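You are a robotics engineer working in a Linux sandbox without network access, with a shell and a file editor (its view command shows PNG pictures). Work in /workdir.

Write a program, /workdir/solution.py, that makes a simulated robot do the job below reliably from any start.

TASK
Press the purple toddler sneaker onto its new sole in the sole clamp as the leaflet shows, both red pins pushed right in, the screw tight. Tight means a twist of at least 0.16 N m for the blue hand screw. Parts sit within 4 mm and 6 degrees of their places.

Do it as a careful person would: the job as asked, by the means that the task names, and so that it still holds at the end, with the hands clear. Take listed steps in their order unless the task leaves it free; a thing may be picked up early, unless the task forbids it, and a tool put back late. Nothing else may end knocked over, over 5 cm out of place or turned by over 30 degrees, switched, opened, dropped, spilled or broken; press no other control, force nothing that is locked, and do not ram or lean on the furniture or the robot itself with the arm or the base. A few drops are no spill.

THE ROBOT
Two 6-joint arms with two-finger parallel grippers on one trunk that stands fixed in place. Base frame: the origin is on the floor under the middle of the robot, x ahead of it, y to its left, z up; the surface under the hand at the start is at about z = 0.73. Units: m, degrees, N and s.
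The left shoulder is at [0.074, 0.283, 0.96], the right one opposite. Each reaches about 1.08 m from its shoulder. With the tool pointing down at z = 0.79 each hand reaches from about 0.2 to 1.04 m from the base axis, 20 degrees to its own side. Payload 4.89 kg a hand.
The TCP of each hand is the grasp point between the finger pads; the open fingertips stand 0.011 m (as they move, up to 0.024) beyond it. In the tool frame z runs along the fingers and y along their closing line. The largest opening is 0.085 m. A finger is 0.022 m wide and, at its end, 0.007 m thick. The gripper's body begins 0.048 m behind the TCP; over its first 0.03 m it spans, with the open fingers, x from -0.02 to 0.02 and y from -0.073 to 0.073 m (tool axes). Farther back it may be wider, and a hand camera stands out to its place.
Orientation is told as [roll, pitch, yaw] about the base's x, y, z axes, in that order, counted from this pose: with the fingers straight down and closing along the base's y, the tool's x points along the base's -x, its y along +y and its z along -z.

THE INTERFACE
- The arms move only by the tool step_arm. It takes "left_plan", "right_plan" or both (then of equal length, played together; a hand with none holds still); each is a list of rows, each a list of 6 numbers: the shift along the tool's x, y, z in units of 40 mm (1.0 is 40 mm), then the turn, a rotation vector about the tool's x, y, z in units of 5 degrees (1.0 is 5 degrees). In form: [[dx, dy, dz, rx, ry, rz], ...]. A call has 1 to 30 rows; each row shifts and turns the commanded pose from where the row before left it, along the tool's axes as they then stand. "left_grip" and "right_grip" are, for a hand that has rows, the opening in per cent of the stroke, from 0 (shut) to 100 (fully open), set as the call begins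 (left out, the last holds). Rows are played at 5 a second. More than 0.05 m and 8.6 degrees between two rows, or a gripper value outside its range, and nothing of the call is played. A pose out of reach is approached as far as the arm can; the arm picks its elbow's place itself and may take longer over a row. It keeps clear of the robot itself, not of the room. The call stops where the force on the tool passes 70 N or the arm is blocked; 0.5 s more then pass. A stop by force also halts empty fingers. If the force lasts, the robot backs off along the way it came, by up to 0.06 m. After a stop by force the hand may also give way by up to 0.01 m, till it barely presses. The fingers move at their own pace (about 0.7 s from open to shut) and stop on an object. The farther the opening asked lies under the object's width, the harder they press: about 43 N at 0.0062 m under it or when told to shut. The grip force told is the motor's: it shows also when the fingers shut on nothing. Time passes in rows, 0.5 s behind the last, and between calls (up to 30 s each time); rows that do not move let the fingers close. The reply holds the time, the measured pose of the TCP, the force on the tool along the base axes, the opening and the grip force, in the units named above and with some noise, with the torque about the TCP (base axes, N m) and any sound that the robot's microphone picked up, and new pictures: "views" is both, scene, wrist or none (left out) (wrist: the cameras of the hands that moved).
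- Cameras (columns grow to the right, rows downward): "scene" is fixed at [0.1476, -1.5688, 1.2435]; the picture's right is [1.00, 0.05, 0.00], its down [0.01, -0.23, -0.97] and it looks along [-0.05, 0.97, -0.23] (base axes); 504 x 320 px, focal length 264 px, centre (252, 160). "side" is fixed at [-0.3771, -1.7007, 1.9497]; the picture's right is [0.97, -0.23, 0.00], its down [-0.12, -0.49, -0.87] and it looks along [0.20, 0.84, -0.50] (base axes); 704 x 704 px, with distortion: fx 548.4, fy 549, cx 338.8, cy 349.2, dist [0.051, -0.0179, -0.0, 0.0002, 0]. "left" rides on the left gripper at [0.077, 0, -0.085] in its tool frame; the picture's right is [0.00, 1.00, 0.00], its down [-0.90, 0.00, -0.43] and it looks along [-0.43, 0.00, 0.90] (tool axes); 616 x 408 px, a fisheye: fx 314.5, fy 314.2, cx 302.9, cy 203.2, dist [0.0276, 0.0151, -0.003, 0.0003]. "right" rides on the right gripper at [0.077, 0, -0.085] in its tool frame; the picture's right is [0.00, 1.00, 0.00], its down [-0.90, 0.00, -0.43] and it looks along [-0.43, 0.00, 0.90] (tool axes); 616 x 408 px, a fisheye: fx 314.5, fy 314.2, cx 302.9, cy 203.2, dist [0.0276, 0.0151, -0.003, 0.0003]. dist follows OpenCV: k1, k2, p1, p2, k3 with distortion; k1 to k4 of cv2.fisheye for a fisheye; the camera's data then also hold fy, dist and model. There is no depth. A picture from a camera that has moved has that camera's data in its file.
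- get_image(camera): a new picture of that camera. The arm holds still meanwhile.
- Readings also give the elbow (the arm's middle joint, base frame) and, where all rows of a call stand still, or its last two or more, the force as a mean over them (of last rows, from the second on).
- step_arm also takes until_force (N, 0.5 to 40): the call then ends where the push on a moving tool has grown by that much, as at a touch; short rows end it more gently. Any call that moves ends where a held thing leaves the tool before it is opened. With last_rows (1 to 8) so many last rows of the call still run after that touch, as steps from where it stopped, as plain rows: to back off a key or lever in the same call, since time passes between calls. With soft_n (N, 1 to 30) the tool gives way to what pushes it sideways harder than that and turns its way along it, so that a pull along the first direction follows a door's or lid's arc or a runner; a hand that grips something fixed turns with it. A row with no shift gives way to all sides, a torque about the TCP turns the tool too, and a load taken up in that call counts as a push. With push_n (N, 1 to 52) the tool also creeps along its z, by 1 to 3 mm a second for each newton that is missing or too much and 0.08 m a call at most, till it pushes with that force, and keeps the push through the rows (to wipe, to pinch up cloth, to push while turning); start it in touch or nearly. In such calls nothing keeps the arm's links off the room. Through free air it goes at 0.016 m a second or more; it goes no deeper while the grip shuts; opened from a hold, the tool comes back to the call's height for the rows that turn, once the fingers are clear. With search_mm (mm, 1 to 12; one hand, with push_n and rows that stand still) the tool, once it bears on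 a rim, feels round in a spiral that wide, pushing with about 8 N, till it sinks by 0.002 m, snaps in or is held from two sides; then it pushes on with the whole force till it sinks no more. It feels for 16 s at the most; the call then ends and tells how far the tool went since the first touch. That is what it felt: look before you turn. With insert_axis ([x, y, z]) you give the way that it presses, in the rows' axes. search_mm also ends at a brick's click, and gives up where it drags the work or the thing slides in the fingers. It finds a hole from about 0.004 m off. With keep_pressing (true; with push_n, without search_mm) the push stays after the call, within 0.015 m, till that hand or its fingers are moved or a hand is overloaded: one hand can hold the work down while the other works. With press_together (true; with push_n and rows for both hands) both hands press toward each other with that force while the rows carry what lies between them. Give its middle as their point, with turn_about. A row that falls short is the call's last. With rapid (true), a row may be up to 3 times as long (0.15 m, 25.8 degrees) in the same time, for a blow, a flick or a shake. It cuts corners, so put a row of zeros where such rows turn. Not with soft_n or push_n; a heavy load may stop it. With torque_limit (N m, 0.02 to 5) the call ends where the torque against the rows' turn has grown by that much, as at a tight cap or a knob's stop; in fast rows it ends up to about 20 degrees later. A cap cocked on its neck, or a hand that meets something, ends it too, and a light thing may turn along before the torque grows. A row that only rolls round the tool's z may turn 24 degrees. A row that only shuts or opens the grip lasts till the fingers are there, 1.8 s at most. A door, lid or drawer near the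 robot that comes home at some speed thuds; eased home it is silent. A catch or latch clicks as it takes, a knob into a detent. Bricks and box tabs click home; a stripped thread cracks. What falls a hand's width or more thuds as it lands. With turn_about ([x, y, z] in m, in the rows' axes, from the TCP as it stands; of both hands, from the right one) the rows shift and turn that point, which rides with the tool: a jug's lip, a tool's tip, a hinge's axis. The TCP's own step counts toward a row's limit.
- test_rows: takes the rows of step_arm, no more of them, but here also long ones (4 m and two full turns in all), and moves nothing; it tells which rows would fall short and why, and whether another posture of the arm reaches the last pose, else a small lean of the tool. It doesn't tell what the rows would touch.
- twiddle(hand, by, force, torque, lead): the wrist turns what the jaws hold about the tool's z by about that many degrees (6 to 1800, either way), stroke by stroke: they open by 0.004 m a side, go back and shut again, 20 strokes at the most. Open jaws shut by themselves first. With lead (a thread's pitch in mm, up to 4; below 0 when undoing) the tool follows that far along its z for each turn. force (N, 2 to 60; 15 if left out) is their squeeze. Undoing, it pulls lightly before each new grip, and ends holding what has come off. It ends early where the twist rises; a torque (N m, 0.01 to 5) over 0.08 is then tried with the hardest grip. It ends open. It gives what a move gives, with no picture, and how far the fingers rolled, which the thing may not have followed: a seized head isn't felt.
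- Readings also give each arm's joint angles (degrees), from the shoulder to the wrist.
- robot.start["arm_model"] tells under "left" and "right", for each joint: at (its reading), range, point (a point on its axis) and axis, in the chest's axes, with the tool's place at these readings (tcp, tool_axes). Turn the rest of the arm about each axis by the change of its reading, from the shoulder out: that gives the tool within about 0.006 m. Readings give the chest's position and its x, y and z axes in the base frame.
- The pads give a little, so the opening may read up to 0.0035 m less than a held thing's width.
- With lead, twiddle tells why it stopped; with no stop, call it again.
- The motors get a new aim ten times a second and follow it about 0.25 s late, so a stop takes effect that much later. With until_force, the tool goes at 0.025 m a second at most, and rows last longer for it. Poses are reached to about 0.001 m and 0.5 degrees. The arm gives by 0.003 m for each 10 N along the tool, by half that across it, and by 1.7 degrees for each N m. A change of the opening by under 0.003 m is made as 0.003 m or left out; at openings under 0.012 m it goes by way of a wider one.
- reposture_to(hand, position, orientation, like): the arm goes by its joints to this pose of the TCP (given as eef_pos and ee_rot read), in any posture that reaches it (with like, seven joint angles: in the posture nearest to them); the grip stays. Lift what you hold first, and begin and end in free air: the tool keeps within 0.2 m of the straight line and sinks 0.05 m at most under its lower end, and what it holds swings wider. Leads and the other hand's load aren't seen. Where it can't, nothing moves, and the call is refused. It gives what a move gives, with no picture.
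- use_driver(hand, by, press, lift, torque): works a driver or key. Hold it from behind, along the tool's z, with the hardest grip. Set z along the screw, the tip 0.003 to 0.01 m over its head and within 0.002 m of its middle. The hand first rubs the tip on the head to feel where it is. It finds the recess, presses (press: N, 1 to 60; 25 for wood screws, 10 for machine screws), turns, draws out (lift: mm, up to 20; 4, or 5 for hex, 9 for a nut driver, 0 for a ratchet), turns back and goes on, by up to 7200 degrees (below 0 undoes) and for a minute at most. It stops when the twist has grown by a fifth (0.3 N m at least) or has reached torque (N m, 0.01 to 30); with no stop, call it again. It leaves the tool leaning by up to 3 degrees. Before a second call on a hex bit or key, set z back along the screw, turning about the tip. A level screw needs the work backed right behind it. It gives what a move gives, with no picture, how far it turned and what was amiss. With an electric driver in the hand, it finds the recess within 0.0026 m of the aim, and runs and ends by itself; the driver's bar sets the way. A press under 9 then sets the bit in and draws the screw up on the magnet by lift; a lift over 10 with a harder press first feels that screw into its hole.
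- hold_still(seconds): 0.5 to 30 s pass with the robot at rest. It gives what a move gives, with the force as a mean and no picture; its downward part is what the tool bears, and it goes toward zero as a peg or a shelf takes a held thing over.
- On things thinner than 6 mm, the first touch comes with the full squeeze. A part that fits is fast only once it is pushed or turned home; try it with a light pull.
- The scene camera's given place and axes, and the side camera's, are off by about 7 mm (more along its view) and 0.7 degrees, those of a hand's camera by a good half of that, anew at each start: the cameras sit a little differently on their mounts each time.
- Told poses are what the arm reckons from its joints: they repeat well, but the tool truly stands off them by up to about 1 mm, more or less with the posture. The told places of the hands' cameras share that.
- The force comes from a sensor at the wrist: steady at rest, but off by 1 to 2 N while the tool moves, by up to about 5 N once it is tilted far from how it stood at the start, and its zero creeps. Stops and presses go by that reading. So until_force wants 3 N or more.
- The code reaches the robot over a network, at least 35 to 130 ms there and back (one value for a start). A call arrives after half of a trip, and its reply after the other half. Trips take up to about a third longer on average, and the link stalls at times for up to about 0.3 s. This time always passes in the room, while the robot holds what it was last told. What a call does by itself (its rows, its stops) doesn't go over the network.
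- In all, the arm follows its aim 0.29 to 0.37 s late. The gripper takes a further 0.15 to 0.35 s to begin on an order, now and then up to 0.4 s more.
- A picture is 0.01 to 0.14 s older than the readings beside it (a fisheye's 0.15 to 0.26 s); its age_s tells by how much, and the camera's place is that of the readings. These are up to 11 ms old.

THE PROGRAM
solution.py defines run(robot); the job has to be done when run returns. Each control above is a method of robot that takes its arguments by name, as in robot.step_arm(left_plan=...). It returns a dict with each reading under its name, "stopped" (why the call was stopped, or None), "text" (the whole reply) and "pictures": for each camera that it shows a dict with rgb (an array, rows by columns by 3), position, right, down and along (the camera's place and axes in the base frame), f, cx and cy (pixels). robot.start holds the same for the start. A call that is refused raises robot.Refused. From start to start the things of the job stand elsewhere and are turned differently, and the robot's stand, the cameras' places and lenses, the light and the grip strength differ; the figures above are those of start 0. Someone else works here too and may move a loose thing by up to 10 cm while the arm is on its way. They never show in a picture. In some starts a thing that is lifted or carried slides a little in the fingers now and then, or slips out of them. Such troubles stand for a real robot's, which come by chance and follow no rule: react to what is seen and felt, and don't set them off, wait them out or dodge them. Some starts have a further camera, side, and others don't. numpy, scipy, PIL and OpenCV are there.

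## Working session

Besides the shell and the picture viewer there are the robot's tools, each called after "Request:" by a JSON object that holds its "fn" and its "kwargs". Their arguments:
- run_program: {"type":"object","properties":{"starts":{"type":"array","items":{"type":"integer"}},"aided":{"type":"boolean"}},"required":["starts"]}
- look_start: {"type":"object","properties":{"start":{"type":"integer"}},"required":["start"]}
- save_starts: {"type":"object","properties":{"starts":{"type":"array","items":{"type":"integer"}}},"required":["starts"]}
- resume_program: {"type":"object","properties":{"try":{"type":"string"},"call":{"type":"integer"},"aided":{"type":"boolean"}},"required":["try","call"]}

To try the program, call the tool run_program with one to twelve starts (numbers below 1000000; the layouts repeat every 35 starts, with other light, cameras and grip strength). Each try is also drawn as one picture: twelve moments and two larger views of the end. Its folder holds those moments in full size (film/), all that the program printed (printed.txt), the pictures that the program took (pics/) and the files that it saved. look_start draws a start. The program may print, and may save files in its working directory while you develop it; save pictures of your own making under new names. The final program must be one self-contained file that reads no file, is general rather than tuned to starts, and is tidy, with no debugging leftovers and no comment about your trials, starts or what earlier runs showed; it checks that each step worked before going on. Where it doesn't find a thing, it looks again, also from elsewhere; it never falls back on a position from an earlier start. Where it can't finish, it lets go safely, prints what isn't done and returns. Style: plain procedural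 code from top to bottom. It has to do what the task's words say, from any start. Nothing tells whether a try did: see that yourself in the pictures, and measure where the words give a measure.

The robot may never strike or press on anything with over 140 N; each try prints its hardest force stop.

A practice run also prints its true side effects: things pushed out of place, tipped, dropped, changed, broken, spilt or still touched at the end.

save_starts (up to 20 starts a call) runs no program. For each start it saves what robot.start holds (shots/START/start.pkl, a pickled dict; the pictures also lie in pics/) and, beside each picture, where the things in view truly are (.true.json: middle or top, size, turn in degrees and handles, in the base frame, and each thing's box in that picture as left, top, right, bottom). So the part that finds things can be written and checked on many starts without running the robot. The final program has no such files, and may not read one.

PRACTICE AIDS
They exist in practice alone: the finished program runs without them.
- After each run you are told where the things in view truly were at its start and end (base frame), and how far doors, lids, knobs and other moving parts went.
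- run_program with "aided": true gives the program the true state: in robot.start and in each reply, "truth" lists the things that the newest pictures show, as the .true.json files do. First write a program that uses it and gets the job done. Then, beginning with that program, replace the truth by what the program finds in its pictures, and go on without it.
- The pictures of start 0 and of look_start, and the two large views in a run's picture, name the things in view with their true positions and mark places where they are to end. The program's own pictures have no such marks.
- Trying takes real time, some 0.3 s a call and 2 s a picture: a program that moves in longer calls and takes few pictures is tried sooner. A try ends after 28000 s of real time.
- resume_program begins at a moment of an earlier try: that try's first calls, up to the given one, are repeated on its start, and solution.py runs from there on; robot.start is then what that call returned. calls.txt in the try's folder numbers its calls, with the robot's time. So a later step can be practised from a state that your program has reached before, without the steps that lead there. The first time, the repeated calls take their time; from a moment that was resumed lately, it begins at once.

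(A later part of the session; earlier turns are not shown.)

```bash
cd /workdir && cat src/60_moves.py
```

```text
# ---------------------------------------------------------------- moving and looking

# Views of the bench: x, y to the hand's own side, height over the bench, yaw and lean.
SURVEY = [(700, 270, 250, 0, -12), (780, 60, 250, 0, 8), (800, 280, 240, 80, 0), (950, 280, 240, 0, 22),
          (820, 230, 240, -80, 0), (940, 280, 230, -150, 22), (700, 200, 200, -150, 0)]


def look(hand):
    play(hand, [], rest=1, views="wrist")
    return make_view(hand, state["reply"]["pictures"][hand])


def slide(hand, pose, pace, **options):
    """A straight move that may touch something; gives why it stopped, if it did."""
    return play(hand, straight(state["aim"][hand], pose, pace), **options)


def fly(hand, poses):
    """A move through free air, which has to arrive. With a load, and down among the things, it stops at a touch."""
    for _ in range(3):
        for gentle, stage in itertools.groupby(poses, lambda pose: load.get("hand") == hand or pose[2, 3] < state["bench"] + 175):
            if play(hand, stage, **({"until_force": 10} if gentle else {})):
                raise Setback(state["reply"]["stopped"])
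        off = max(apart(tool_now(hand), poses[-1]))
        state["aim"][hand] = between(poses[-1], tool_now(hand), 0.25 if off < 2 else 1)
        if off < 2:
            return
        poses = straight(tool_now(hand), poses[-1], 8)
    raise Setback("the %s hand did not get where it was sent" % hand)


def move(hand, pose, pace=10.0):
    if joints_for(hand, pose, bend=0) is None:
        raise Setback("the %s hand cannot reach that far" % hand)
    fly(hand, straight(state["aim"][hand], pose, pace))


def travel(hand, pose, width=None):
    """Takes a hand, and what it holds, round the other arm and the things on the bench to a pose.

    Fingers that are to shut do so at once; they open only on arrival.
    """
    name, goal = load.get("hand") == hand and load["name"], joints_for(hand, pose, bend=6)
    if width is not None and width < opening(hand) - 2:
        play(hand, [], width, rest=3)
    carried = apply(load["pose"], shape_of(name)["cloud"][::2]) if name else None
    things = obstacles(name, more=arm_cloud(other_hand(hand)))
    way = goal is not None and route(hand, joints_now(hand), goal, opening(hand), things, carried)
    if not way:
        raise Setback("there is no free way for the %s hand" % hand)
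    fly(hand, [pose for a, b in zip(way, way[1:]) for pose in swing(hand, a, b, 22 if name else 32)])
    if width is not None and width > opening(hand) + 2:
        play(hand, [], width, rest=5)


def park(hand):
    pose = pointing_down(520, SIDE[hand] * 480, state["bench"] + 290)
    if max(apart(tool_now(hand), pose)) > 10:
        travel(hand, pose)


def survey(hand):
    park(other_hand(hand))
    views = []
    for x, y, height, yaw, lean in SURVEY:
        travel(hand, pointing_down(x, SIDE[hand] * y, state["bench"] + height, -SIDE[hand] * yaw, lean), OPEN)
        views.append(look(hand))
    return views


def whole_bench():
    y = world["clamp"][1, 3] if "clamp" in world else 0
    return (560, 1220), (y - 450, y + 620), (0, 360)


def learn_the_bench():
    """Calibrates the cameras and finds the clamp, the parts and what else stands in the way."""
    views = survey("right") + survey("left")
    calibrate(views)
    state["model view"] = {view["hand"]: view for view in views}
    state["hue"] = {hand: bench_hue([view for view in views if view["hand"] == hand]) for hand in HANDS}
    for name in ("clamp", "leaflet", "stand", "brush", *PLACES):
        score, pose = search(name, views, whole_bench()[:2] + ((-150, -30) if name == "leaflet" else (0, 360),))
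        note("found", name, score)
        if score > (0.22 if name in PLACES else 0.13):
            world[name] = pose
    if "clamp" not in world:
        raise Setback("the clamp was not found")


def views_of(point):
    """Pictures of a place from three sides."""
    hand, views = HANDS[int(point[1] < 0)], []
    park(other_hand(hand))
    for yaw in sorted((-100, 0, 100), reverse=bool(SIDE[hand] * joints_now(hand)[5] > 0)):
        poses = [pointing_down(*point[:2], state["bench"], yaw, lean) @ shift(0, 0, -distance)
                 for lean in (0, 15, 30, 45) for distance in (220, 180, 280)]
        for pose in [pose for pose in poses if room(hand, joints_for(hand, pose), OPEN, obstacles()) > 20][:1]:
            travel(hand, pose, OPEN)
            views.append(look(hand))
    return views


def review(names, views):
    """Sees whether those of these parts that the views show have been knocked away, and where to."""
    def well_seen(pose):
        return colour_share(name, pose, good_views(name, pose, views, 3))[0] > 1.5

    for name in names:
        if well_seen(world[name]):
            stay = judged(name, world[name], views, (0.7, 0.7, 0.5, 0, 0, 0.3))[0]
            score, pose = judged(name, world[name], views, ON_BENCH)
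            if max(stay, score) < 0.25:
                score, pose = search_thoroughly(name, views, around(pose[:3, 3], 150))
            if score > max(0.3, 1.3 * stay) and well_seen(pose):
                note("moved", name, stay, score, diff(world[name], pose), tru(name))
                world[name] = pose


def find(name):
    """Looks for a thing round the place where it was last seen, then all over the bench."""
    last, score = world.pop(name, None), 0.0
    if last is not None:
        views = views_of(last[:3, 3])
        score, pose = search_thoroughly(name, views, around(last[:3, 3], 180))
    if score < 0.27:
        views = survey("right") + survey("left")
        score, pose = search_thoroughly(name, views, whole_bench())
    note("find", name, score, None if pose is None else (*pose[:3, 3], *rotvec(pose)), tru(name))
    if score < 0.22:
        raise Setback("the %s was not found" % name)
    others = [other for other in PLACES if other in world]
    world[name] = pose
    review(others, views)


def watch(hand, points):
    """Points the free hand's camera at these points, from where it sees most of them."""
    other, options = other_hand(hand), []
    things, model = obstacles(more=arm_cloud(other, 25)), state["model view"][hand]
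    for distance, aside, lean in itertools.product((170, 220, 280, 350), (30, 40, 50, 60, 70), (25, 40, 55)):
        pose = shift(*points.mean(0)) @ turn(z=-SIDE[hand] * aside) @ pointing_down(0, 0, 0, 0, lean) @ shift(z=-distance)
        if room(hand, joints_for(hand, pose), OPEN, things) > 20:
            view = {**model, "told": pose @ inverse(model["tools"][hand][0]) @ model["told"],
                    "tools": {hand: (pose, OPEN), other: (tool_now(other), opening(other))}}
            seen = in_sight(view, points, {"clamp": world["clamp"]}).mean()
            options.append((seen ** 2 * (150 + aside + lean) / (distance + 100), pose))
    if not options:
        raise Setback("the %s hand has no place to watch from" % hand)
    travel(hand, best_of(options)[1], OPEN)


def both_views(name):
    """A picture from each hand, with the camera's place corrected by what this part goes into."""
    anchor, views = "beam" if name == "screw" else "clamp", [look(hand) for hand in HANDS]
    for view in views:
        seen, agreement = fit(anchor, world[anchor], [view], (1.2, 1.2, 1.2, 0.15, 0.15, 0.2))
        if agreement > 0.3:
            view["told"] = world[anchor] @ inverse(seen) @ view["told"]
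    return views


# ---------------------------------------------------------------- taking and putting

# How far beside its place a part is offered, attempt by attempt: along the clamp, and across that.
ASIDES = [(0, 0), (0, 0), (-1, -1), (1, 1), (1, -1), (-1, 1), (0, -2), (0, 2)]
# How far a load may have sunk in the fingers, and swung about their closing line.
SLIPS = [(sink, 0) for sink in (0, 4, 8, 13)] + [(2, side * angle) for angle in (12, 24, 36, 50, 65, 80) for side in (-1, 1)]


def squashed(tool, share):
    """What squeezing to this share of its width does to a soft thing between the fingers."""
    return tool @ np.diag([1, share, 1, 1]) @ inverse(tool)


def holding(hand):
    return state["reply"][hand + "_finger_force"] > 0.8 and opening(hand) > 4


def follow_load(views, guesses=None, shares=None, spread=(3, 1.5, 3, 1.5, 4, 2)):
    """Sees how the load lies in the fingers; it may have sunk or swung in them since the last look."""
    name, tool = load["name"], tool_now(load["hand"])
    if not holding(load["hand"]):
        raise Setback("the %s is not in the fingers" % name)
    pads, fits = tool @ shift(z=finger_reach(load["width"]) - 6), []
    guesses = guesses or [shift(z=-sink) @ pads @ turn(y=angle) @ inverse(pads) @ world[name] for sink, angle in SLIPS]
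    for guess, share in itertools.product(guesses, shares or [load["share"]]):
        pose, agreement = fit(name, squashed(tool, share) @ guess, views, spread, pads)
        fits.append((score_of(name, pose, views, agreement) + 0.02 * (guess is guesses[0]), share, pose))
    score, load["share"], pose = best_of(fits)
    pose = squashed(tool, 1 / load["share"]) @ pose
    note("  load", score, load["share"], diff(world[name], pose), opening(load["hand"]))
    if score < 0.07 * len(views) + 0.02:
        raise Setback("the %s cannot be made out in the fingers" % name)
    world[name], load["pose"] = pose, inverse(tool) @ pose


def tool_for(pose):
    """The tool pose that puts the load at this pose."""
    return pose @ inverse(load["pose"])


def check_before_taking(name, view):
    """Makes sure that the thing and its neighbours are still where they were seen; gives its exact pose."""
    for other in PLACES:
        if other in world and other != name and not in_place(other) and apart(world[other], world[name])[0] < 220:
            seen, share = colour_share(other, world[other], [view])
            if seen > 0.6 and share < 0.3:
                score, pose = search(other, [view], around(world[other][:3, 3], 130))
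                note("neighbour", other, seen, share, score)
                if score > 0.3:
                    world[other] = pose
    score, pose = judged(name, world[name], [view], ON_BENCH)
    rival, elsewhere = search(name, [view], around(pose[:3, 3], 120))
    note("pick", name, view["hand"], score, diff(world[name], pose), rival, tru(name))
    if score < 0.17 or (rival > score + 0.03 and 6 < apart(middle(name, pose), middle(name, elsewhere))[0]):
        raise Setback("the %s is no longer where it was" % name)
    return pose


def shut(hand, name, width):
    """Shuts the fingers on a thing that wide, and farther if it gives. Foam is held steadily only when well squeezed."""
    for squeeze in (16.5,) if name == "pad" else (11, 14.2, 17.4):
        play(hand, [], width - squeeze if width > 23 else 0, rest=6)
        if state["reply"][hand + "_finger_force"] > 13:
            break
    note("  shut", width, opening(hand), state["reply"][hand + "_finger_force"], force(hand))


def take_up(name, plan):
    """Makes the thing that the fingers have shut on the load, and sees how it has lined up in them."""
    hand, pose, share = plan["hand"], world[name], opening(plan["hand"]) / plan["width"]
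    load.update(name=name, hand=hand, pose=inverse(plan["grip"]), width=plan["width"], share=1.0, origin=load.get("origin", pose))
    world[name] = tool_now(hand) @ load["pose"]
    shares = {min(1, share + more) for more in np.arange(-0.02, 0.17, 0.02)} if name in SOFT else None
    follow_load([look(hand)], [world[name], pose], shares, (1.5, 1.5, 0.5, 1, 1, 2))


def pick(name, plan):
    """Takes a thing and lifts it a little."""
    hand, width, spread = plan["hand"], plan["width"], plan["width"] + plan["gap"]
    park(other_hand(hand))
    hover = inverse(world[name]) @ way_out(hand, world[name] @ plan["take"], spread, obstacles())[1]
    travel(hand, world[name] @ hover, spread)
    pose = world[name] = check_before_taking(name, look(hand))
    if room(hand, joints_for(hand, pose @ plan["take"], bend=6), spread, obstacles(name)) < 0.3:
        raise Setback("there is no room for the fingers beside the %s" % name)
    move(hand, pose @ hover)
    touched = slide(hand, pose @ plan["take"], 4, until_force=6)
    score = judged(name, pose, [look(hand)], (1, 1, 0, 0, 0, 1))[0]
    note("  between", score, touched, force(hand))
    if touched or score < 0.08:
        slide(hand, pose @ hover, 6)
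        raise Setback("the fingers did not get round the %s" % name)
    shut(hand, name, width)
    take_up(name, plan)
    move(hand, raised(hand, state["aim"][hand], 30), 6)


def draw_away(hand, name, width):
    """Opens the fingers round a thing that wide and draws them away from it."""
    width += GAPS[int(room(hand, joints_now(hand), width + GAPS[0], obstacles(name)) < 1)]
    play(hand, [], width, rest=5)
    away = way_out(hand, state["aim"][hand], width, obstacles(more=arm_cloud(other_hand(hand))))[1]
    move(hand, state["aim"][hand] @ shift(z=-30) if away is None else away, 8)


def let_go():
    hand, name, width = load["hand"], load["name"], load["width"]
    load.clear()
    draw_away(hand, name, width)


def hand_over(pose, plan):
    """Passes the load to the other hand, in the air."""
    name, giver, taker, width = load["name"], load["hand"], plan["hand"], plan["width"] + GAPS[0]
    travel(giver, tool_for(pose))
    away = way_out(taker, pose @ plan["grip"], width, obstacles(more=arm_cloud(giver, 5)))[1]
    travel(taker, away, width)
    follow_load([look(hand) for hand in HANDS])
    move(giver, tool_for(pose), 3)
    if not slide(taker, pose @ plan["grip"], 4, until_force=4):
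        shut(taker, name, plan["width"])
    if not holding(taker):
        draw_away(taker, name, plan["width"])
        raise Setback("the %s hand did not get hold of the %s" % (taker, name))
    width, load["hand"] = load["width"], taker
    load["pose"] = inverse(plan["grip"])
    draw_away(giver, name, width)
    take_up(name, plan)
    park(giver)


def shove(name):
    """Pushes a thing away from what it touches or leans on."""
    hand, start, end = best_shove(name)
    note("shove", name, hand, start[:3, 3], end[:3, 3] - start[:3, 3])
    park(other_hand(hand))
    travel(hand, raised(hand, start, 45), 0)
    if not slide(hand, start, 4, until_force=5):
        slide(hand, end, 3, until_force=12)
        note("  shoved", bool(state["reply"]["stopped"]), tool_now(hand)[:3, 3] - start[:3, 3], force(hand))
        slide(hand, nudged(state["aim"][hand], 4 * unit(start[:3, 3] - end[:3, 3])), 3)
    slide(hand, raised(hand, state["aim"][hand], 45), 6, until_force=12)


def lay_down(spots, height=30):
    """Puts the load on the first of these spots for which the hand has the reach and the room."""
    hand, things = load["hand"], obstacles(load["name"])
    spot = next((spot for spot in spots if min(room(hand, joints_for(hand, tool_for(nudged(spot, (0, 0, z)))),
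                                                    load["width"] + GAPS[0], things) for z in (0, height)) > 2), spots[-1])
    travel(hand, raised(hand, tool_for(spot), height))
    lower(tool_for(spot))
    let_go()


def lower(end):
    """Lowers the load till it bears on something."""
    hand = load["hand"]
    if not slide(hand, nudged(end, (0, 0, 4)), 2.5, until_force=5):
        slide(hand, nudged(end, (0, 0, -4)), 0.8, until_force=3)


def ease_in(end, along):
    """Lowers the beam into its pockets, working it to and fro where its ends pass the end walls."""
    hand = load["hand"]
    if not slide(hand, nudged(end, (0, 0, 16)), 2.5, until_force=6):
        play(hand, [nudged(end, 2 * np.sin(row * np.pi / 4) * along + (0, 0, 15.5 - 0.4 * row)) for row in range(17)])
        lower(end)


def push_in(end, inward):
    """Feeds a pin into its hole, and on till its head meets the post."""
    hand = load["hand"]
    if not slide(hand, nudged(end, -43 * inward), 1.5, until_force=6) and not slide(hand, end, 2.5, until_force=38):
        note("  friction", force(hand), tool_now(hand)[:3, 3] - end[:3, 3])
        slide(hand, nudged(end, 14 * inward), 0.8, until_force=12)


def insert(goal, way):
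    """Brings the load to its goal along the way, under the eye of the other hand, and lets go only once it is there."""
    name, hand, along = load["name"], load["hand"], world["clamp"][:3, 0]
    travel(hand, tool_for(nudged(goal, way + 12 * unit(way))))
    watch(other_hand(hand), np.concatenate([some_points(name, nudged(goal, share * way)) for share in (0, 1)]))
    follow_load(both_views(name))
    move(hand, tool_for(nudged(goal, way)))
    for aside in ASIDES:
        follow_load(both_views(name))
        end = tool_for(nudged(goal, aside @ np.array([along, np.cross(along, unit(way))])))
        if min(room(hand, joints_for(hand, nudged(end, share * way), bend=0), load["width"], obstacles(name)) for share in (0.7, 1)) <= 0:
            raise Setback("the %s has shifted too far in the fingers" % name)
        move(hand, nudged(end, way))
        if kind_of(name) == "pin":
            push_in(end, -unit(way))
        elif name == "beam":
            ease_in(end, along)
        else:
            lower(end)
        note("  down", bool(state["reply"]["stopped"]), tool_now(hand)[:3, 3] - end[:3, 3], force(hand))
        follow_load(both_views(name))
        off = (middle(name, world[name]) - middle(name, goal))[:3, 3]
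        note("  seated", diff(goal, world[name]))
        short, beside = {"pin": (28, 5), "screw": (12, 4)}.get(kind_of(name), (3.5, 3))
        if off @ unit(way) < short and length(np.cross(off, unit(way))) < beside:
            let_go()
            return inspect(name, goal)
        slide(hand, nudged(end, way), 4)
    raise Setback("the %s does not go in" % name)


def inspect(name, goal):
    """Sees where a part has come to rest."""
    views = both_views(name)
    score, pose = best_of(judged(name, guess, views, (2, 2, 2, 2, 2, 2)) for guess in (goal, world[name]))
    note("  after", score, diff(goal, pose), tru(name))
    if score < 0.2:
        raise Setback("the %s is not where it was put" % name)
    world[name] = pose
```

```bash
cd /workdir && cat src/10_arm.py src/20_camera.py src/30_fit.py
```

```text
# ---------------------------------------------------------------- the arms

def measure_arm(start, hand):
    """Base point and link lengths of an arm, from the robot's own model."""
    model = start["arm_model"][hand]
    point, axis = 1000 * np.array(model["point"]), np.array(model["axis"])
    return {"base": point[0] + 1000 * np.array(start["chest position"]),
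            "upper": length(np.cross(point[3] - point[1], axis[1])),
            "fore": length(np.cross(point[4] - point[3], axis[1])),
            "offset": (point[5] - point[0]) @ axis[1],
            "wrist": abs((point[6] - point[5]) @ axis[5]),
            "tool": abs((1000 * np.array(model["tcp"]) - point[5]) @ axis[6])}


def joints_for(hand, pose, bend=12.0):
    """Joint angles for a tool pose, elbow up and bent by at least that much, or None."""
    arm, sign = state["arm"][hand], -SIDE[hand]
    wrist = pose[:3, 3] - arm["tool"] * pose[:3, 2] - arm["base"]
    radius = np.hypot(wrist[0], wrist[1])
    if radius < 330:
        return None
    pan = np.arctan2(wrist[1], wrist[0]) - np.arcsin(arm["offset"] / radius)
    ahead, left = np.array([np.cos(pan), np.sin(pan), 0]), np.array([-np.sin(pan), np.cos(pan), 0])
    link = unit(np.array([0, 0, pose[:3, 2] @ ahead]) - pose[2, 2] * ahead)
    end = wrist - arm["wrist"] * link
    cosine = ((end @ ahead) ** 2 + end[2] ** 2 - arm["upper"] ** 2 - arm["fore"] ** 2) / (2 * arm["upper"] * arm["fore"])
    if abs(cosine) > 1:
        return None
    elbow = np.arccos(cosine)
    lift = np.arctan2(end @ ahead, end[2]) - np.arctan2(arm["fore"] * np.sin(elbow), arm["upper"] + arm["fore"] * cosine)
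    joints = np.degrees([sign * pan, lift, elbow, lift + elbow + np.arctan2(link[2], link @ ahead),
                         np.arccos(np.clip(sign * pose[:3, 2] @ left, -1, 1)),
                         sign * np.arctan2(link @ pose[:3, 1], -link @ pose[:3, 0])])
    inside = (joints > [-60, -40, bend, 10, 28, -174]) & (joints < [70, 105, 150, 255, 152, 174])
    return joints if inside.all() else None


def links_at(hand, joints):
    """The tool's pose, and the elbow and the three wrist joints as points."""
    arm, sign = state["arm"][hand], -SIDE[hand]
    elbow = shift(*arm["base"]) @ turn(z=sign * joints[0]) @ turn(y=joints[1]) @ shift(z=arm["upper"])
    first = elbow @ turn(y=joints[2]) @ shift(z=arm["fore"])
    second = first @ shift(y=arm["offset"]) @ turn(y=-joints[3])
    third = second @ shift(x=arm["wrist"]) @ turn(x=sign * (90 - joints[4]))
    tool = third @ turn(y=180) @ turn(z=sign * joints[5]) @ shift(z=arm["tool"])
    return tool, np.array([pose[:3, 3] for pose in (elbow, first, second, third)])


def other_hand(hand):
    return HANDS[1 - HANDS.index(hand)]


def joints_now(hand):
    return np.delete(state["reply"][hand + "_joint angles"], 2)


def tool_now(hand):
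    pose = shift(*1000 * np.array(state["reply"][hand + "_eef_pos"]))
    pose[:3, :3] = Rotation.from_euler("xyz", state["reply"][hand + "_ee_rot"], degrees=True).as_matrix()
    return pose @ turn(y=180)


def opening(hand):
    return 1000 * state["reply"][hand + "_gripper_width"]


def force(hand):
    reply = state["reply"]
    return np.array(reply.get(hand + "_mean force", reply[hand + "_ft_force"]))


def play(hand, poses, width=None, rest=0, **options):
    """Takes the tool through these poses, one row each, and then rests for some rows."""
    rows, last = [], state["aim"][hand]
    for pose in poses:
        step = inverse(last) @ pose
        rows.append(np.r_[step[:3, 3] / 40, rotvec(step) / 5].tolist())
        last = pose
    rows += [[0.0] * 6] * rest
    if width is not None:
        options[hand + "_grip"] = float(np.clip(100 * width / OPEN, 0, 100))
    for first in range(0, len(rows), 30):
        try:
            state["reply"] = state["robot"].step_arm(**{hand + "_plan": rows[first:first + 30]}, **options)
        except state["robot"].Refused as refusal:
            raise Setback(str(refusal)) from refusal
        if state["reply"]["stopped"]:
            break
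    state["aim"][hand] = tool_now(hand) if state["reply"]["stopped"] else last
    if load.get("hand") == hand:
        world[load["name"]] = tool_now(hand) @ load["pose"]
    return state["reply"]["stopped"]


def straight(a, b, pace):
    """Poses on the straight way from a to b, at most that many millimetres apart."""
    distance, angle = apart(a, b)
    count = int(max(distance / pace, angle / min(pace, 7.0))) + 1
    return [between(a, b, (i + 1) / count) for i in range(count)]


def swing(hand, start, goal, pace):
    """Poses on the way between two sets of joint angles, with a soft start and end."""
    dense = [links_at(hand, joints)[0] for joints in np.linspace(start, goal, int(abs(goal - start).max() * 4) + 9)]
    steps = np.array([apart(a, b) for a, b in zip(dense, dense[1:])])
    gone = np.r_[0, np.cumsum(np.maximum(steps[:, 0] / pace, steps[:, 1] / 7.5))]
    count = int(gone[-1]) + 3
    speed = np.minimum(1, np.minimum(np.arange(1, count + 1), np.arange(count, 0, -1)) / 3)
    marks = np.searchsorted(gone, gone[-1] * np.cumsum(speed) / speed.sum() - 1e-9)
    return [dense[i] for i in marks]


# ---------------------------------------------------------------- the hand cameras

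def make_view(hand, picture):
    """A picture with where its camera and the hands stood."""
    told = shift(*1000 * np.array(picture["position"]))
    told[:3, :3] = Rotation.from_matrix(np.array([picture[k] for k in ("right", "down", "along")]).T).as_matrix()
    return {"hand": hand, "told": told, "tools": {one: (tool_now(one), opening(one)) for one in HANDS}, "rgb": picture["rgb"],
            "smooth": cv2.GaussianBlur(picture["rgb"].astype(np.float32), (0, 0), 0.7),
            "focal": np.array([picture["f"], picture.get("fy", picture["f"])]),
            "centre": np.array([picture["cx"], picture["cy"]]), "dist": np.array(picture["dist"])[:4]}


def camera(view):
    return view["told"] @ state["mount"][view["hand"]]


def lens_scale(view, angle):
    return np.polyval([*view["dist"][::-1], 1.0], angle * angle)


def project(view, points):
    """Pixels at which points of the base frame appear."""
    local = apply(inverse(camera(view)), points)
    radius = np.hypot(local[..., 0], local[..., 1]) + 1e-9
    angle = np.arctan2(radius, local[..., 2])
    return view["centre"] + view["focal"] * local[..., :2] * (angle * lens_scale(view, angle) / radius)[..., None]


def rays(view, pixels):
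    """Directions, in the camera's axes, in which pixels look."""
    flat = (pixels - view["centre"]) / view["focal"]
    angle = radius = length(flat)
    for _ in range(8):
        angle = radius / lens_scale(view, angle)
    return np.concatenate([unit(flat) * np.sin(angle)[..., None], np.cos(angle)[..., None]], axis=-1)


def sample(image, pixels):
    """The image at a two-dimensional array of pixels."""
    return cv2.remap(image, pixels.astype(np.float32), None, cv2.INTER_LINEAR, borderMode=cv2.BORDER_REPLICATE)


def match_features(views):
    """Pairs of rays that seem to meet: the indices of the two views and a direction in each."""
    finder, matcher = cv2.SIFT_create(nfeatures=1500, contrastThreshold=0.01), cv2.BFMatcher()
    found, pairs = [], []
    for view in views:
        free = cv2.erode(free_pixels(view), np.ones((15, 15), np.uint8))
        points, looks = finder.detectAndCompute(cv2.cvtColor(view["rgb"], cv2.COLOR_RGB2GRAY), free)
        found.append((rays(view, np.array([point.pt for point in points]).reshape(-1, 2) - 0.25), looks))
    for i, j in itertools.combinations(range(len(views)), 2):
        if min(len(found[i][0]), len(found[j][0])) > 1:
            pairs += [(i, j, found[i][0][best.queryIdx], found[j][0][best.trainIdx])
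                      for best, other in matcher.knnMatch(found[i][1], found[j][1], k=2)
                      if best.distance < 0.75 * other.distance]
    return [np.array(column) for column in zip(*pairs)]


def cross_rays(cameras, pairs):
    """By how many pixels each pair of rays misses, and where they come nearest."""
    first, second = cameras[pairs[0]], cameras[pairs[1]]
    a, b = np.einsum("nij,nj->ni", first[:, :3, :3], pairs[2]), np.einsum("nij,nj->ni", second[:, :3, :3], pairs[3])
    base, normal = second[:, :3, 3] - first[:, :3, 3], np.cross(a, b)
    miss = 300 * (normal * base).sum(1) / (np.hypot(length(np.cross(base, a)), length(np.cross(base, b))) + 1e-9)
    depth = (np.cross(base, b) * normal).sum(1) / ((normal * normal).sum(1) + 1e-12)
    return miss, first[:, :3, 3] + a * depth[:, None]


def mounted(errors, views):
    for hand, error in zip(HANDS, errors.reshape(2, 6)):
        state["mount"][hand] = shift(*error[:3]) @ turn(*error[3:] / 5)
    return np.array([camera(view) for view in views])


def calibrate(views):
    """Finds how the cameras sit on their mounts, and the height of the bench, from what several views share."""
    pairs, errors = match_features(views), np.zeros(12)
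    for limit in (20, 6, 1.5):
        miss, points = cross_rays(mounted(errors, views), pairs)
        good = (abs(miss) < limit) & (abs(points[:, 2] - state["bench"] - 100) < 170)
        if good.sum() < 100:
            raise Setback("the cameras could not be calibrated")
        kept = [column[good] for column in pairs]
        errors = least_squares(lambda e: np.r_[cross_rays(mounted(e, views), kept)[0], e / 20], errors,
                               loss="cauchy", f_scale=limit / 4).x
    heights = cross_rays(mounted(errors, views), kept)[1][:, 2]
    for band in (12, 5, 2.5, 1.5, 1.5):
        state["bench"] = float(np.median(heights[abs(heights - state["bench"]) < band]))


# ---------------------------------------------------------------- fitting shapes to pictures

def kind_of(name):
    return name.split()[-1]


def shape_of(name):
    return SHAPES[kind_of(name)]


def middle(name, pose):
    return pose @ shift(*shape_of(name)["cloud"].mean(0))


def some_points(name, pose):
    cloud = shape_of(name)["cloud"]
    return apply(pose, cloud[::len(cloud) // 40])


def creases(shape):
    return (shape["sides"][:, 0] * shape["sides"][:, 1]).sum(1) < 0.6


def finger_reach(width):
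    """How far the fingertips stand beyond the TCP."""
    return np.sqrt(57.0 ** 2 - (width / 2 - 5) ** 2) - 32.6


def hand_boxes(width):
    """Boxes, as low and high corners in the tool's frame, that hold the hand at this opening."""
    tip, half = finger_reach(width), width / 2
    finger = np.array([[(-11, half, tip - 38), (11, half + 7.5, tip)],
                       [(-11, half, tip - 45), (11, half + 14, tip - 6)],
                       [(-19, half, -70), (19, half + 32, tip - 38)]])
    body = np.array([[(-20, -66, -100), (20, 66, -48)], [(-32, -42, -100), (32, 42, -62)],
                     [(-57, -20, -130), (0, 20, -82)], [(64, -15, -118), (101, 15, -79)], [(0, -10, -130), (80, 10, -100)]])
    return np.concatenate([finger, np.sort(finger * [1, -1, 1], axis=1), body])


def behind_hands(view, points):
    """Which of these points a hand hides from the camera."""
    hidden = np.zeros(len(points), bool)
    for hand, (tool, width) in view["tools"].items():
        eye = apply(inverse(tool), camera(view)[:3, 3])
        boxes = hand_boxes(width)[:8 if hand == view["hand"] else None] + [[-1.5] * 3, [1.5] * 3]
        ends = (boxes - eye)[:, :, None] / (apply(inverse(tool), points) - eye + 1e-9)
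        enter, leave = ends.min(1).max(-1), ends.max(1).min(-1)
        hidden |= ((enter < leave) & (enter < 1) & (leave > 0)).any(0)
    return hidden


def free_pixels(view):
    """One where the picture shows the room; zero on the hand and along the picture's rim."""
    if "free" not in view:
        rows, columns = view["rgb"].shape[:2]
        pixels = np.stack(np.meshgrid(np.arange(2, columns, 4), np.arange(2, rows, 4)), -1)
        hidden = behind_hands(view, apply(camera(view), 500 * rays(view, pixels.reshape(-1, 2))))
        view["free"] = np.pad(cv2.resize(np.uint8(~hidden).reshape(pixels.shape[:2]), (columns - 2, rows - 2)), 1)
    return view["free"]


def in_sight(view, points, scene):
    """Which points lie in the picture, hidden neither by the hand nor by a thing of the scene."""
    pixels, eye = project(view, points), camera(view)[:3, 3]
    seen = ((pixels > 3) & (pixels < np.array(view["rgb"].shape[1::-1]) - 4)).all(1) & ~behind_hands(view, points)
    sights = (points - eye - 1.5 * unit(points - eye)).astype(np.float32)
    for name, pose in scene.items():
        corners = apply(pose, shape_of(name)["triangles"]) - eye
        middle = (corners.min((0, 1)) + corners.max((0, 1))) / 2
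        near = np.flatnonzero(seen & (length(np.cross(unit(sights), middle)) < length(corners - middle).max()))
        if len(near):
            walls = np.cross(np.roll(corners, -1, 1), np.roll(corners, -2, 1))
            walls /= (walls[:, 0] * corners[:, 0]).sum(1)[:, None, None] + 1e-9
            a, b, c = walls.transpose(1, 0, 2).astype(np.float32) @ sights[near].T
            seen[near] = ~((a > 0) & (b > 0) & (c > 0) & (a + b + c > 1)).any(0)
    return seen


def visible_edges(view, name, pose, most=300):
    """Points of the thing's outline and creases that the view shows, and the way each edge runs."""
    shape = shape_of(name)
    sight = unit(apply(inverse(pose), camera(view)[:3, 3]) - shape["edge"])
    facing = np.einsum("nij,nj->ni", shape["sides"], sight) > 0
    across = length(np.cross(sight, shape["along"]))
    chosen = np.flatnonzero(facing.any(1) & (creases(shape) | ~facing.all(1)) & (across > np.arange(len(across)) * 0.618 % 1))
    chosen = chosen[np.unique(np.linspace(0, len(chosen) - 1, min(most, len(chosen))).astype(int))]
    lifted = apply(pose, shape["edge"][chosen] + 0.3 * unit(shape["sides"][chosen].sum(1)))
    chosen = chosen[in_sight(view, lifted, {**world, name: pose})]
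    return apply(pose, shape["edge"][chosen]), shape["along"][chosen] @ pose[:3, :3].T


def contrast(change, colour):
    """The size of a change of colour; a change of hue counts more than one of brightness, as a shadow makes."""
    brightness = (change * unit(colour)).sum(-1)
    return np.sqrt(np.maximum(12 * (change * change).sum(-1) - 11 * brightness * brightness, 0))


def edges_near(view, points, along, span):
    """Looks across each edge point for the four best edges: the way across, and their offsets and weights."""
    pixels = project(view, points)
    tangent = unit(project(view, points + 0.1 * along) - pixels)
    normal, offsets = tangent[:, ::-1] * [1, -1], np.arange(-span - 2, span + 3)
    line = pixels[:, None] + offsets[:, None] * normal[:, None]
    before, on, after = (sample(view["smooth"], line + step * tangent[:, None]) for step in (-1.5, 0, 1.5))
    colour = (before + on + after) / 3
    across, lengthwise = contrast(np.gradient(colour, axis=1), colour), contrast((after - before) / 3, colour)
    strength = across / (length(cv2.blur(colour, (7, 1))) + 40)
    weight = np.maximum(0, strength - 0.01) / (strength + 0.03) * across ** 2 / (across ** 2 + 2 * lengthwise ** 2 + 1e-6)
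    left, peak, right = across[:, 1:-3], across[:, 2:-2], across[:, 3:-1]
    weight = weight[:, 2:-2] * ((peak > left) & (peak >= right))
    place = offsets[2:-2] + np.clip((right - left) / (2 * abs(2 * peak - left - right) + 1e-6), -0.5, 0.5)
    best = np.argsort(-weight, axis=1)[:, :4]
    return normal, np.take_along_axis(place, best, 1), np.take_along_axis(weight, best, 1)


def edge_equations(name, pose, views, frame, spread):
    """How each edge point moves across its edge with each freedom of the pose, and the edges found near it."""
    parts = []
    for view in views:
        points, along = visible_edges(view, name, pose, max(200, 700 // len(views)))
        if len(points) > 4:
            axes = frame[:3, :3].T[:, None]
            moves = np.concatenate([axes + 0 * points, np.radians(np.cross(axes, points - frame[:3, 3]))])
            flow = (project(view, points + 0.01 * moves) - project(view, points)) * 100 * spread[:, None, None]
            normal, place, weight = edges_near(view, points, along, int(np.clip(1.5 * length(flow).max(0).mean() + 3, 4, 45)))
            parts.append(((flow * normal).sum(-1).T, place, weight))
    return [np.concatenate(column) for column in zip(*parts)]


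def rough_step(slope, place, weight):
    """Tries many changes of the pose, ever nearer to the best ones."""
    chance, offsets = np.random.default_rng(0), np.arange(-60, 60.1, 0.5)
    best, size = np.zeros((1, 6)), length(slope).mean()
    for scatter in (0.9, 0.35, 0.15, 0.06):
        blur = max(0.8, 0.3 * scatter * size)
        table = (weight[..., None] / (1 + ((place[..., None] - offsets) / blur) ** 2)).max(1)
        tries = np.concatenate([best, np.resize(best, (500, 6)) + scatter * chance.standard_normal((500, 6))])
        columns = np.clip(2 * tries @ slope.T + 120.5, 0, len(offsets) - 1).astype(int)
        best = tries[np.argsort(-table[np.arange(len(table)), columns].sum(1))[:25]]
    return best[0]


def fit(name, pose, views, spread, frame=None):
    """Moves a thing till its edges lie on those of the pictures; gives its pose and how well they agree.

    spread tells how far it may be off along and about the frame's axes, by default the base's, in its middle.
    """
    if frame is None:
        frame = shift(*middle(name, pose)[:3, 3])
    spread, gone, agreement = np.array(spread, float), np.zeros(6), 0.0
    for share in (1.0, 0.3, 0.1):
        equations = edge_equations(name, pose, views, frame, share * spread)
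        if not equations:
            return pose, 0.0
        slope, place, weight = equations
        step = rough_step(slope, place, weight) if share > 0.2 else np.zeros(6)
        for blur in np.linspace(2.0, 1.0, 10):
            pull = weight / (1 + ((place - (slope @ step)[:, None]) / (1.5 * blur)) ** 2) ** 2
            nearest = np.take_along_axis(place, pull.argmax(1)[:, None], 1)[:, 0]
            weighted = slope.T * pull.max(1)
            step = np.linalg.solve(weighted @ slope + 6 * share ** 2 * np.eye(6), weighted @ nearest - 6 * share * gone)
        gone += share * step
        change = share * step * spread
        pose = frame @ shift(*change[:3]) @ turn(*change[3:]) @ inverse(frame) @ pose
        agreement = pull.max(1).sum() / (len(pull) + 10)
    return pose, agreement
```

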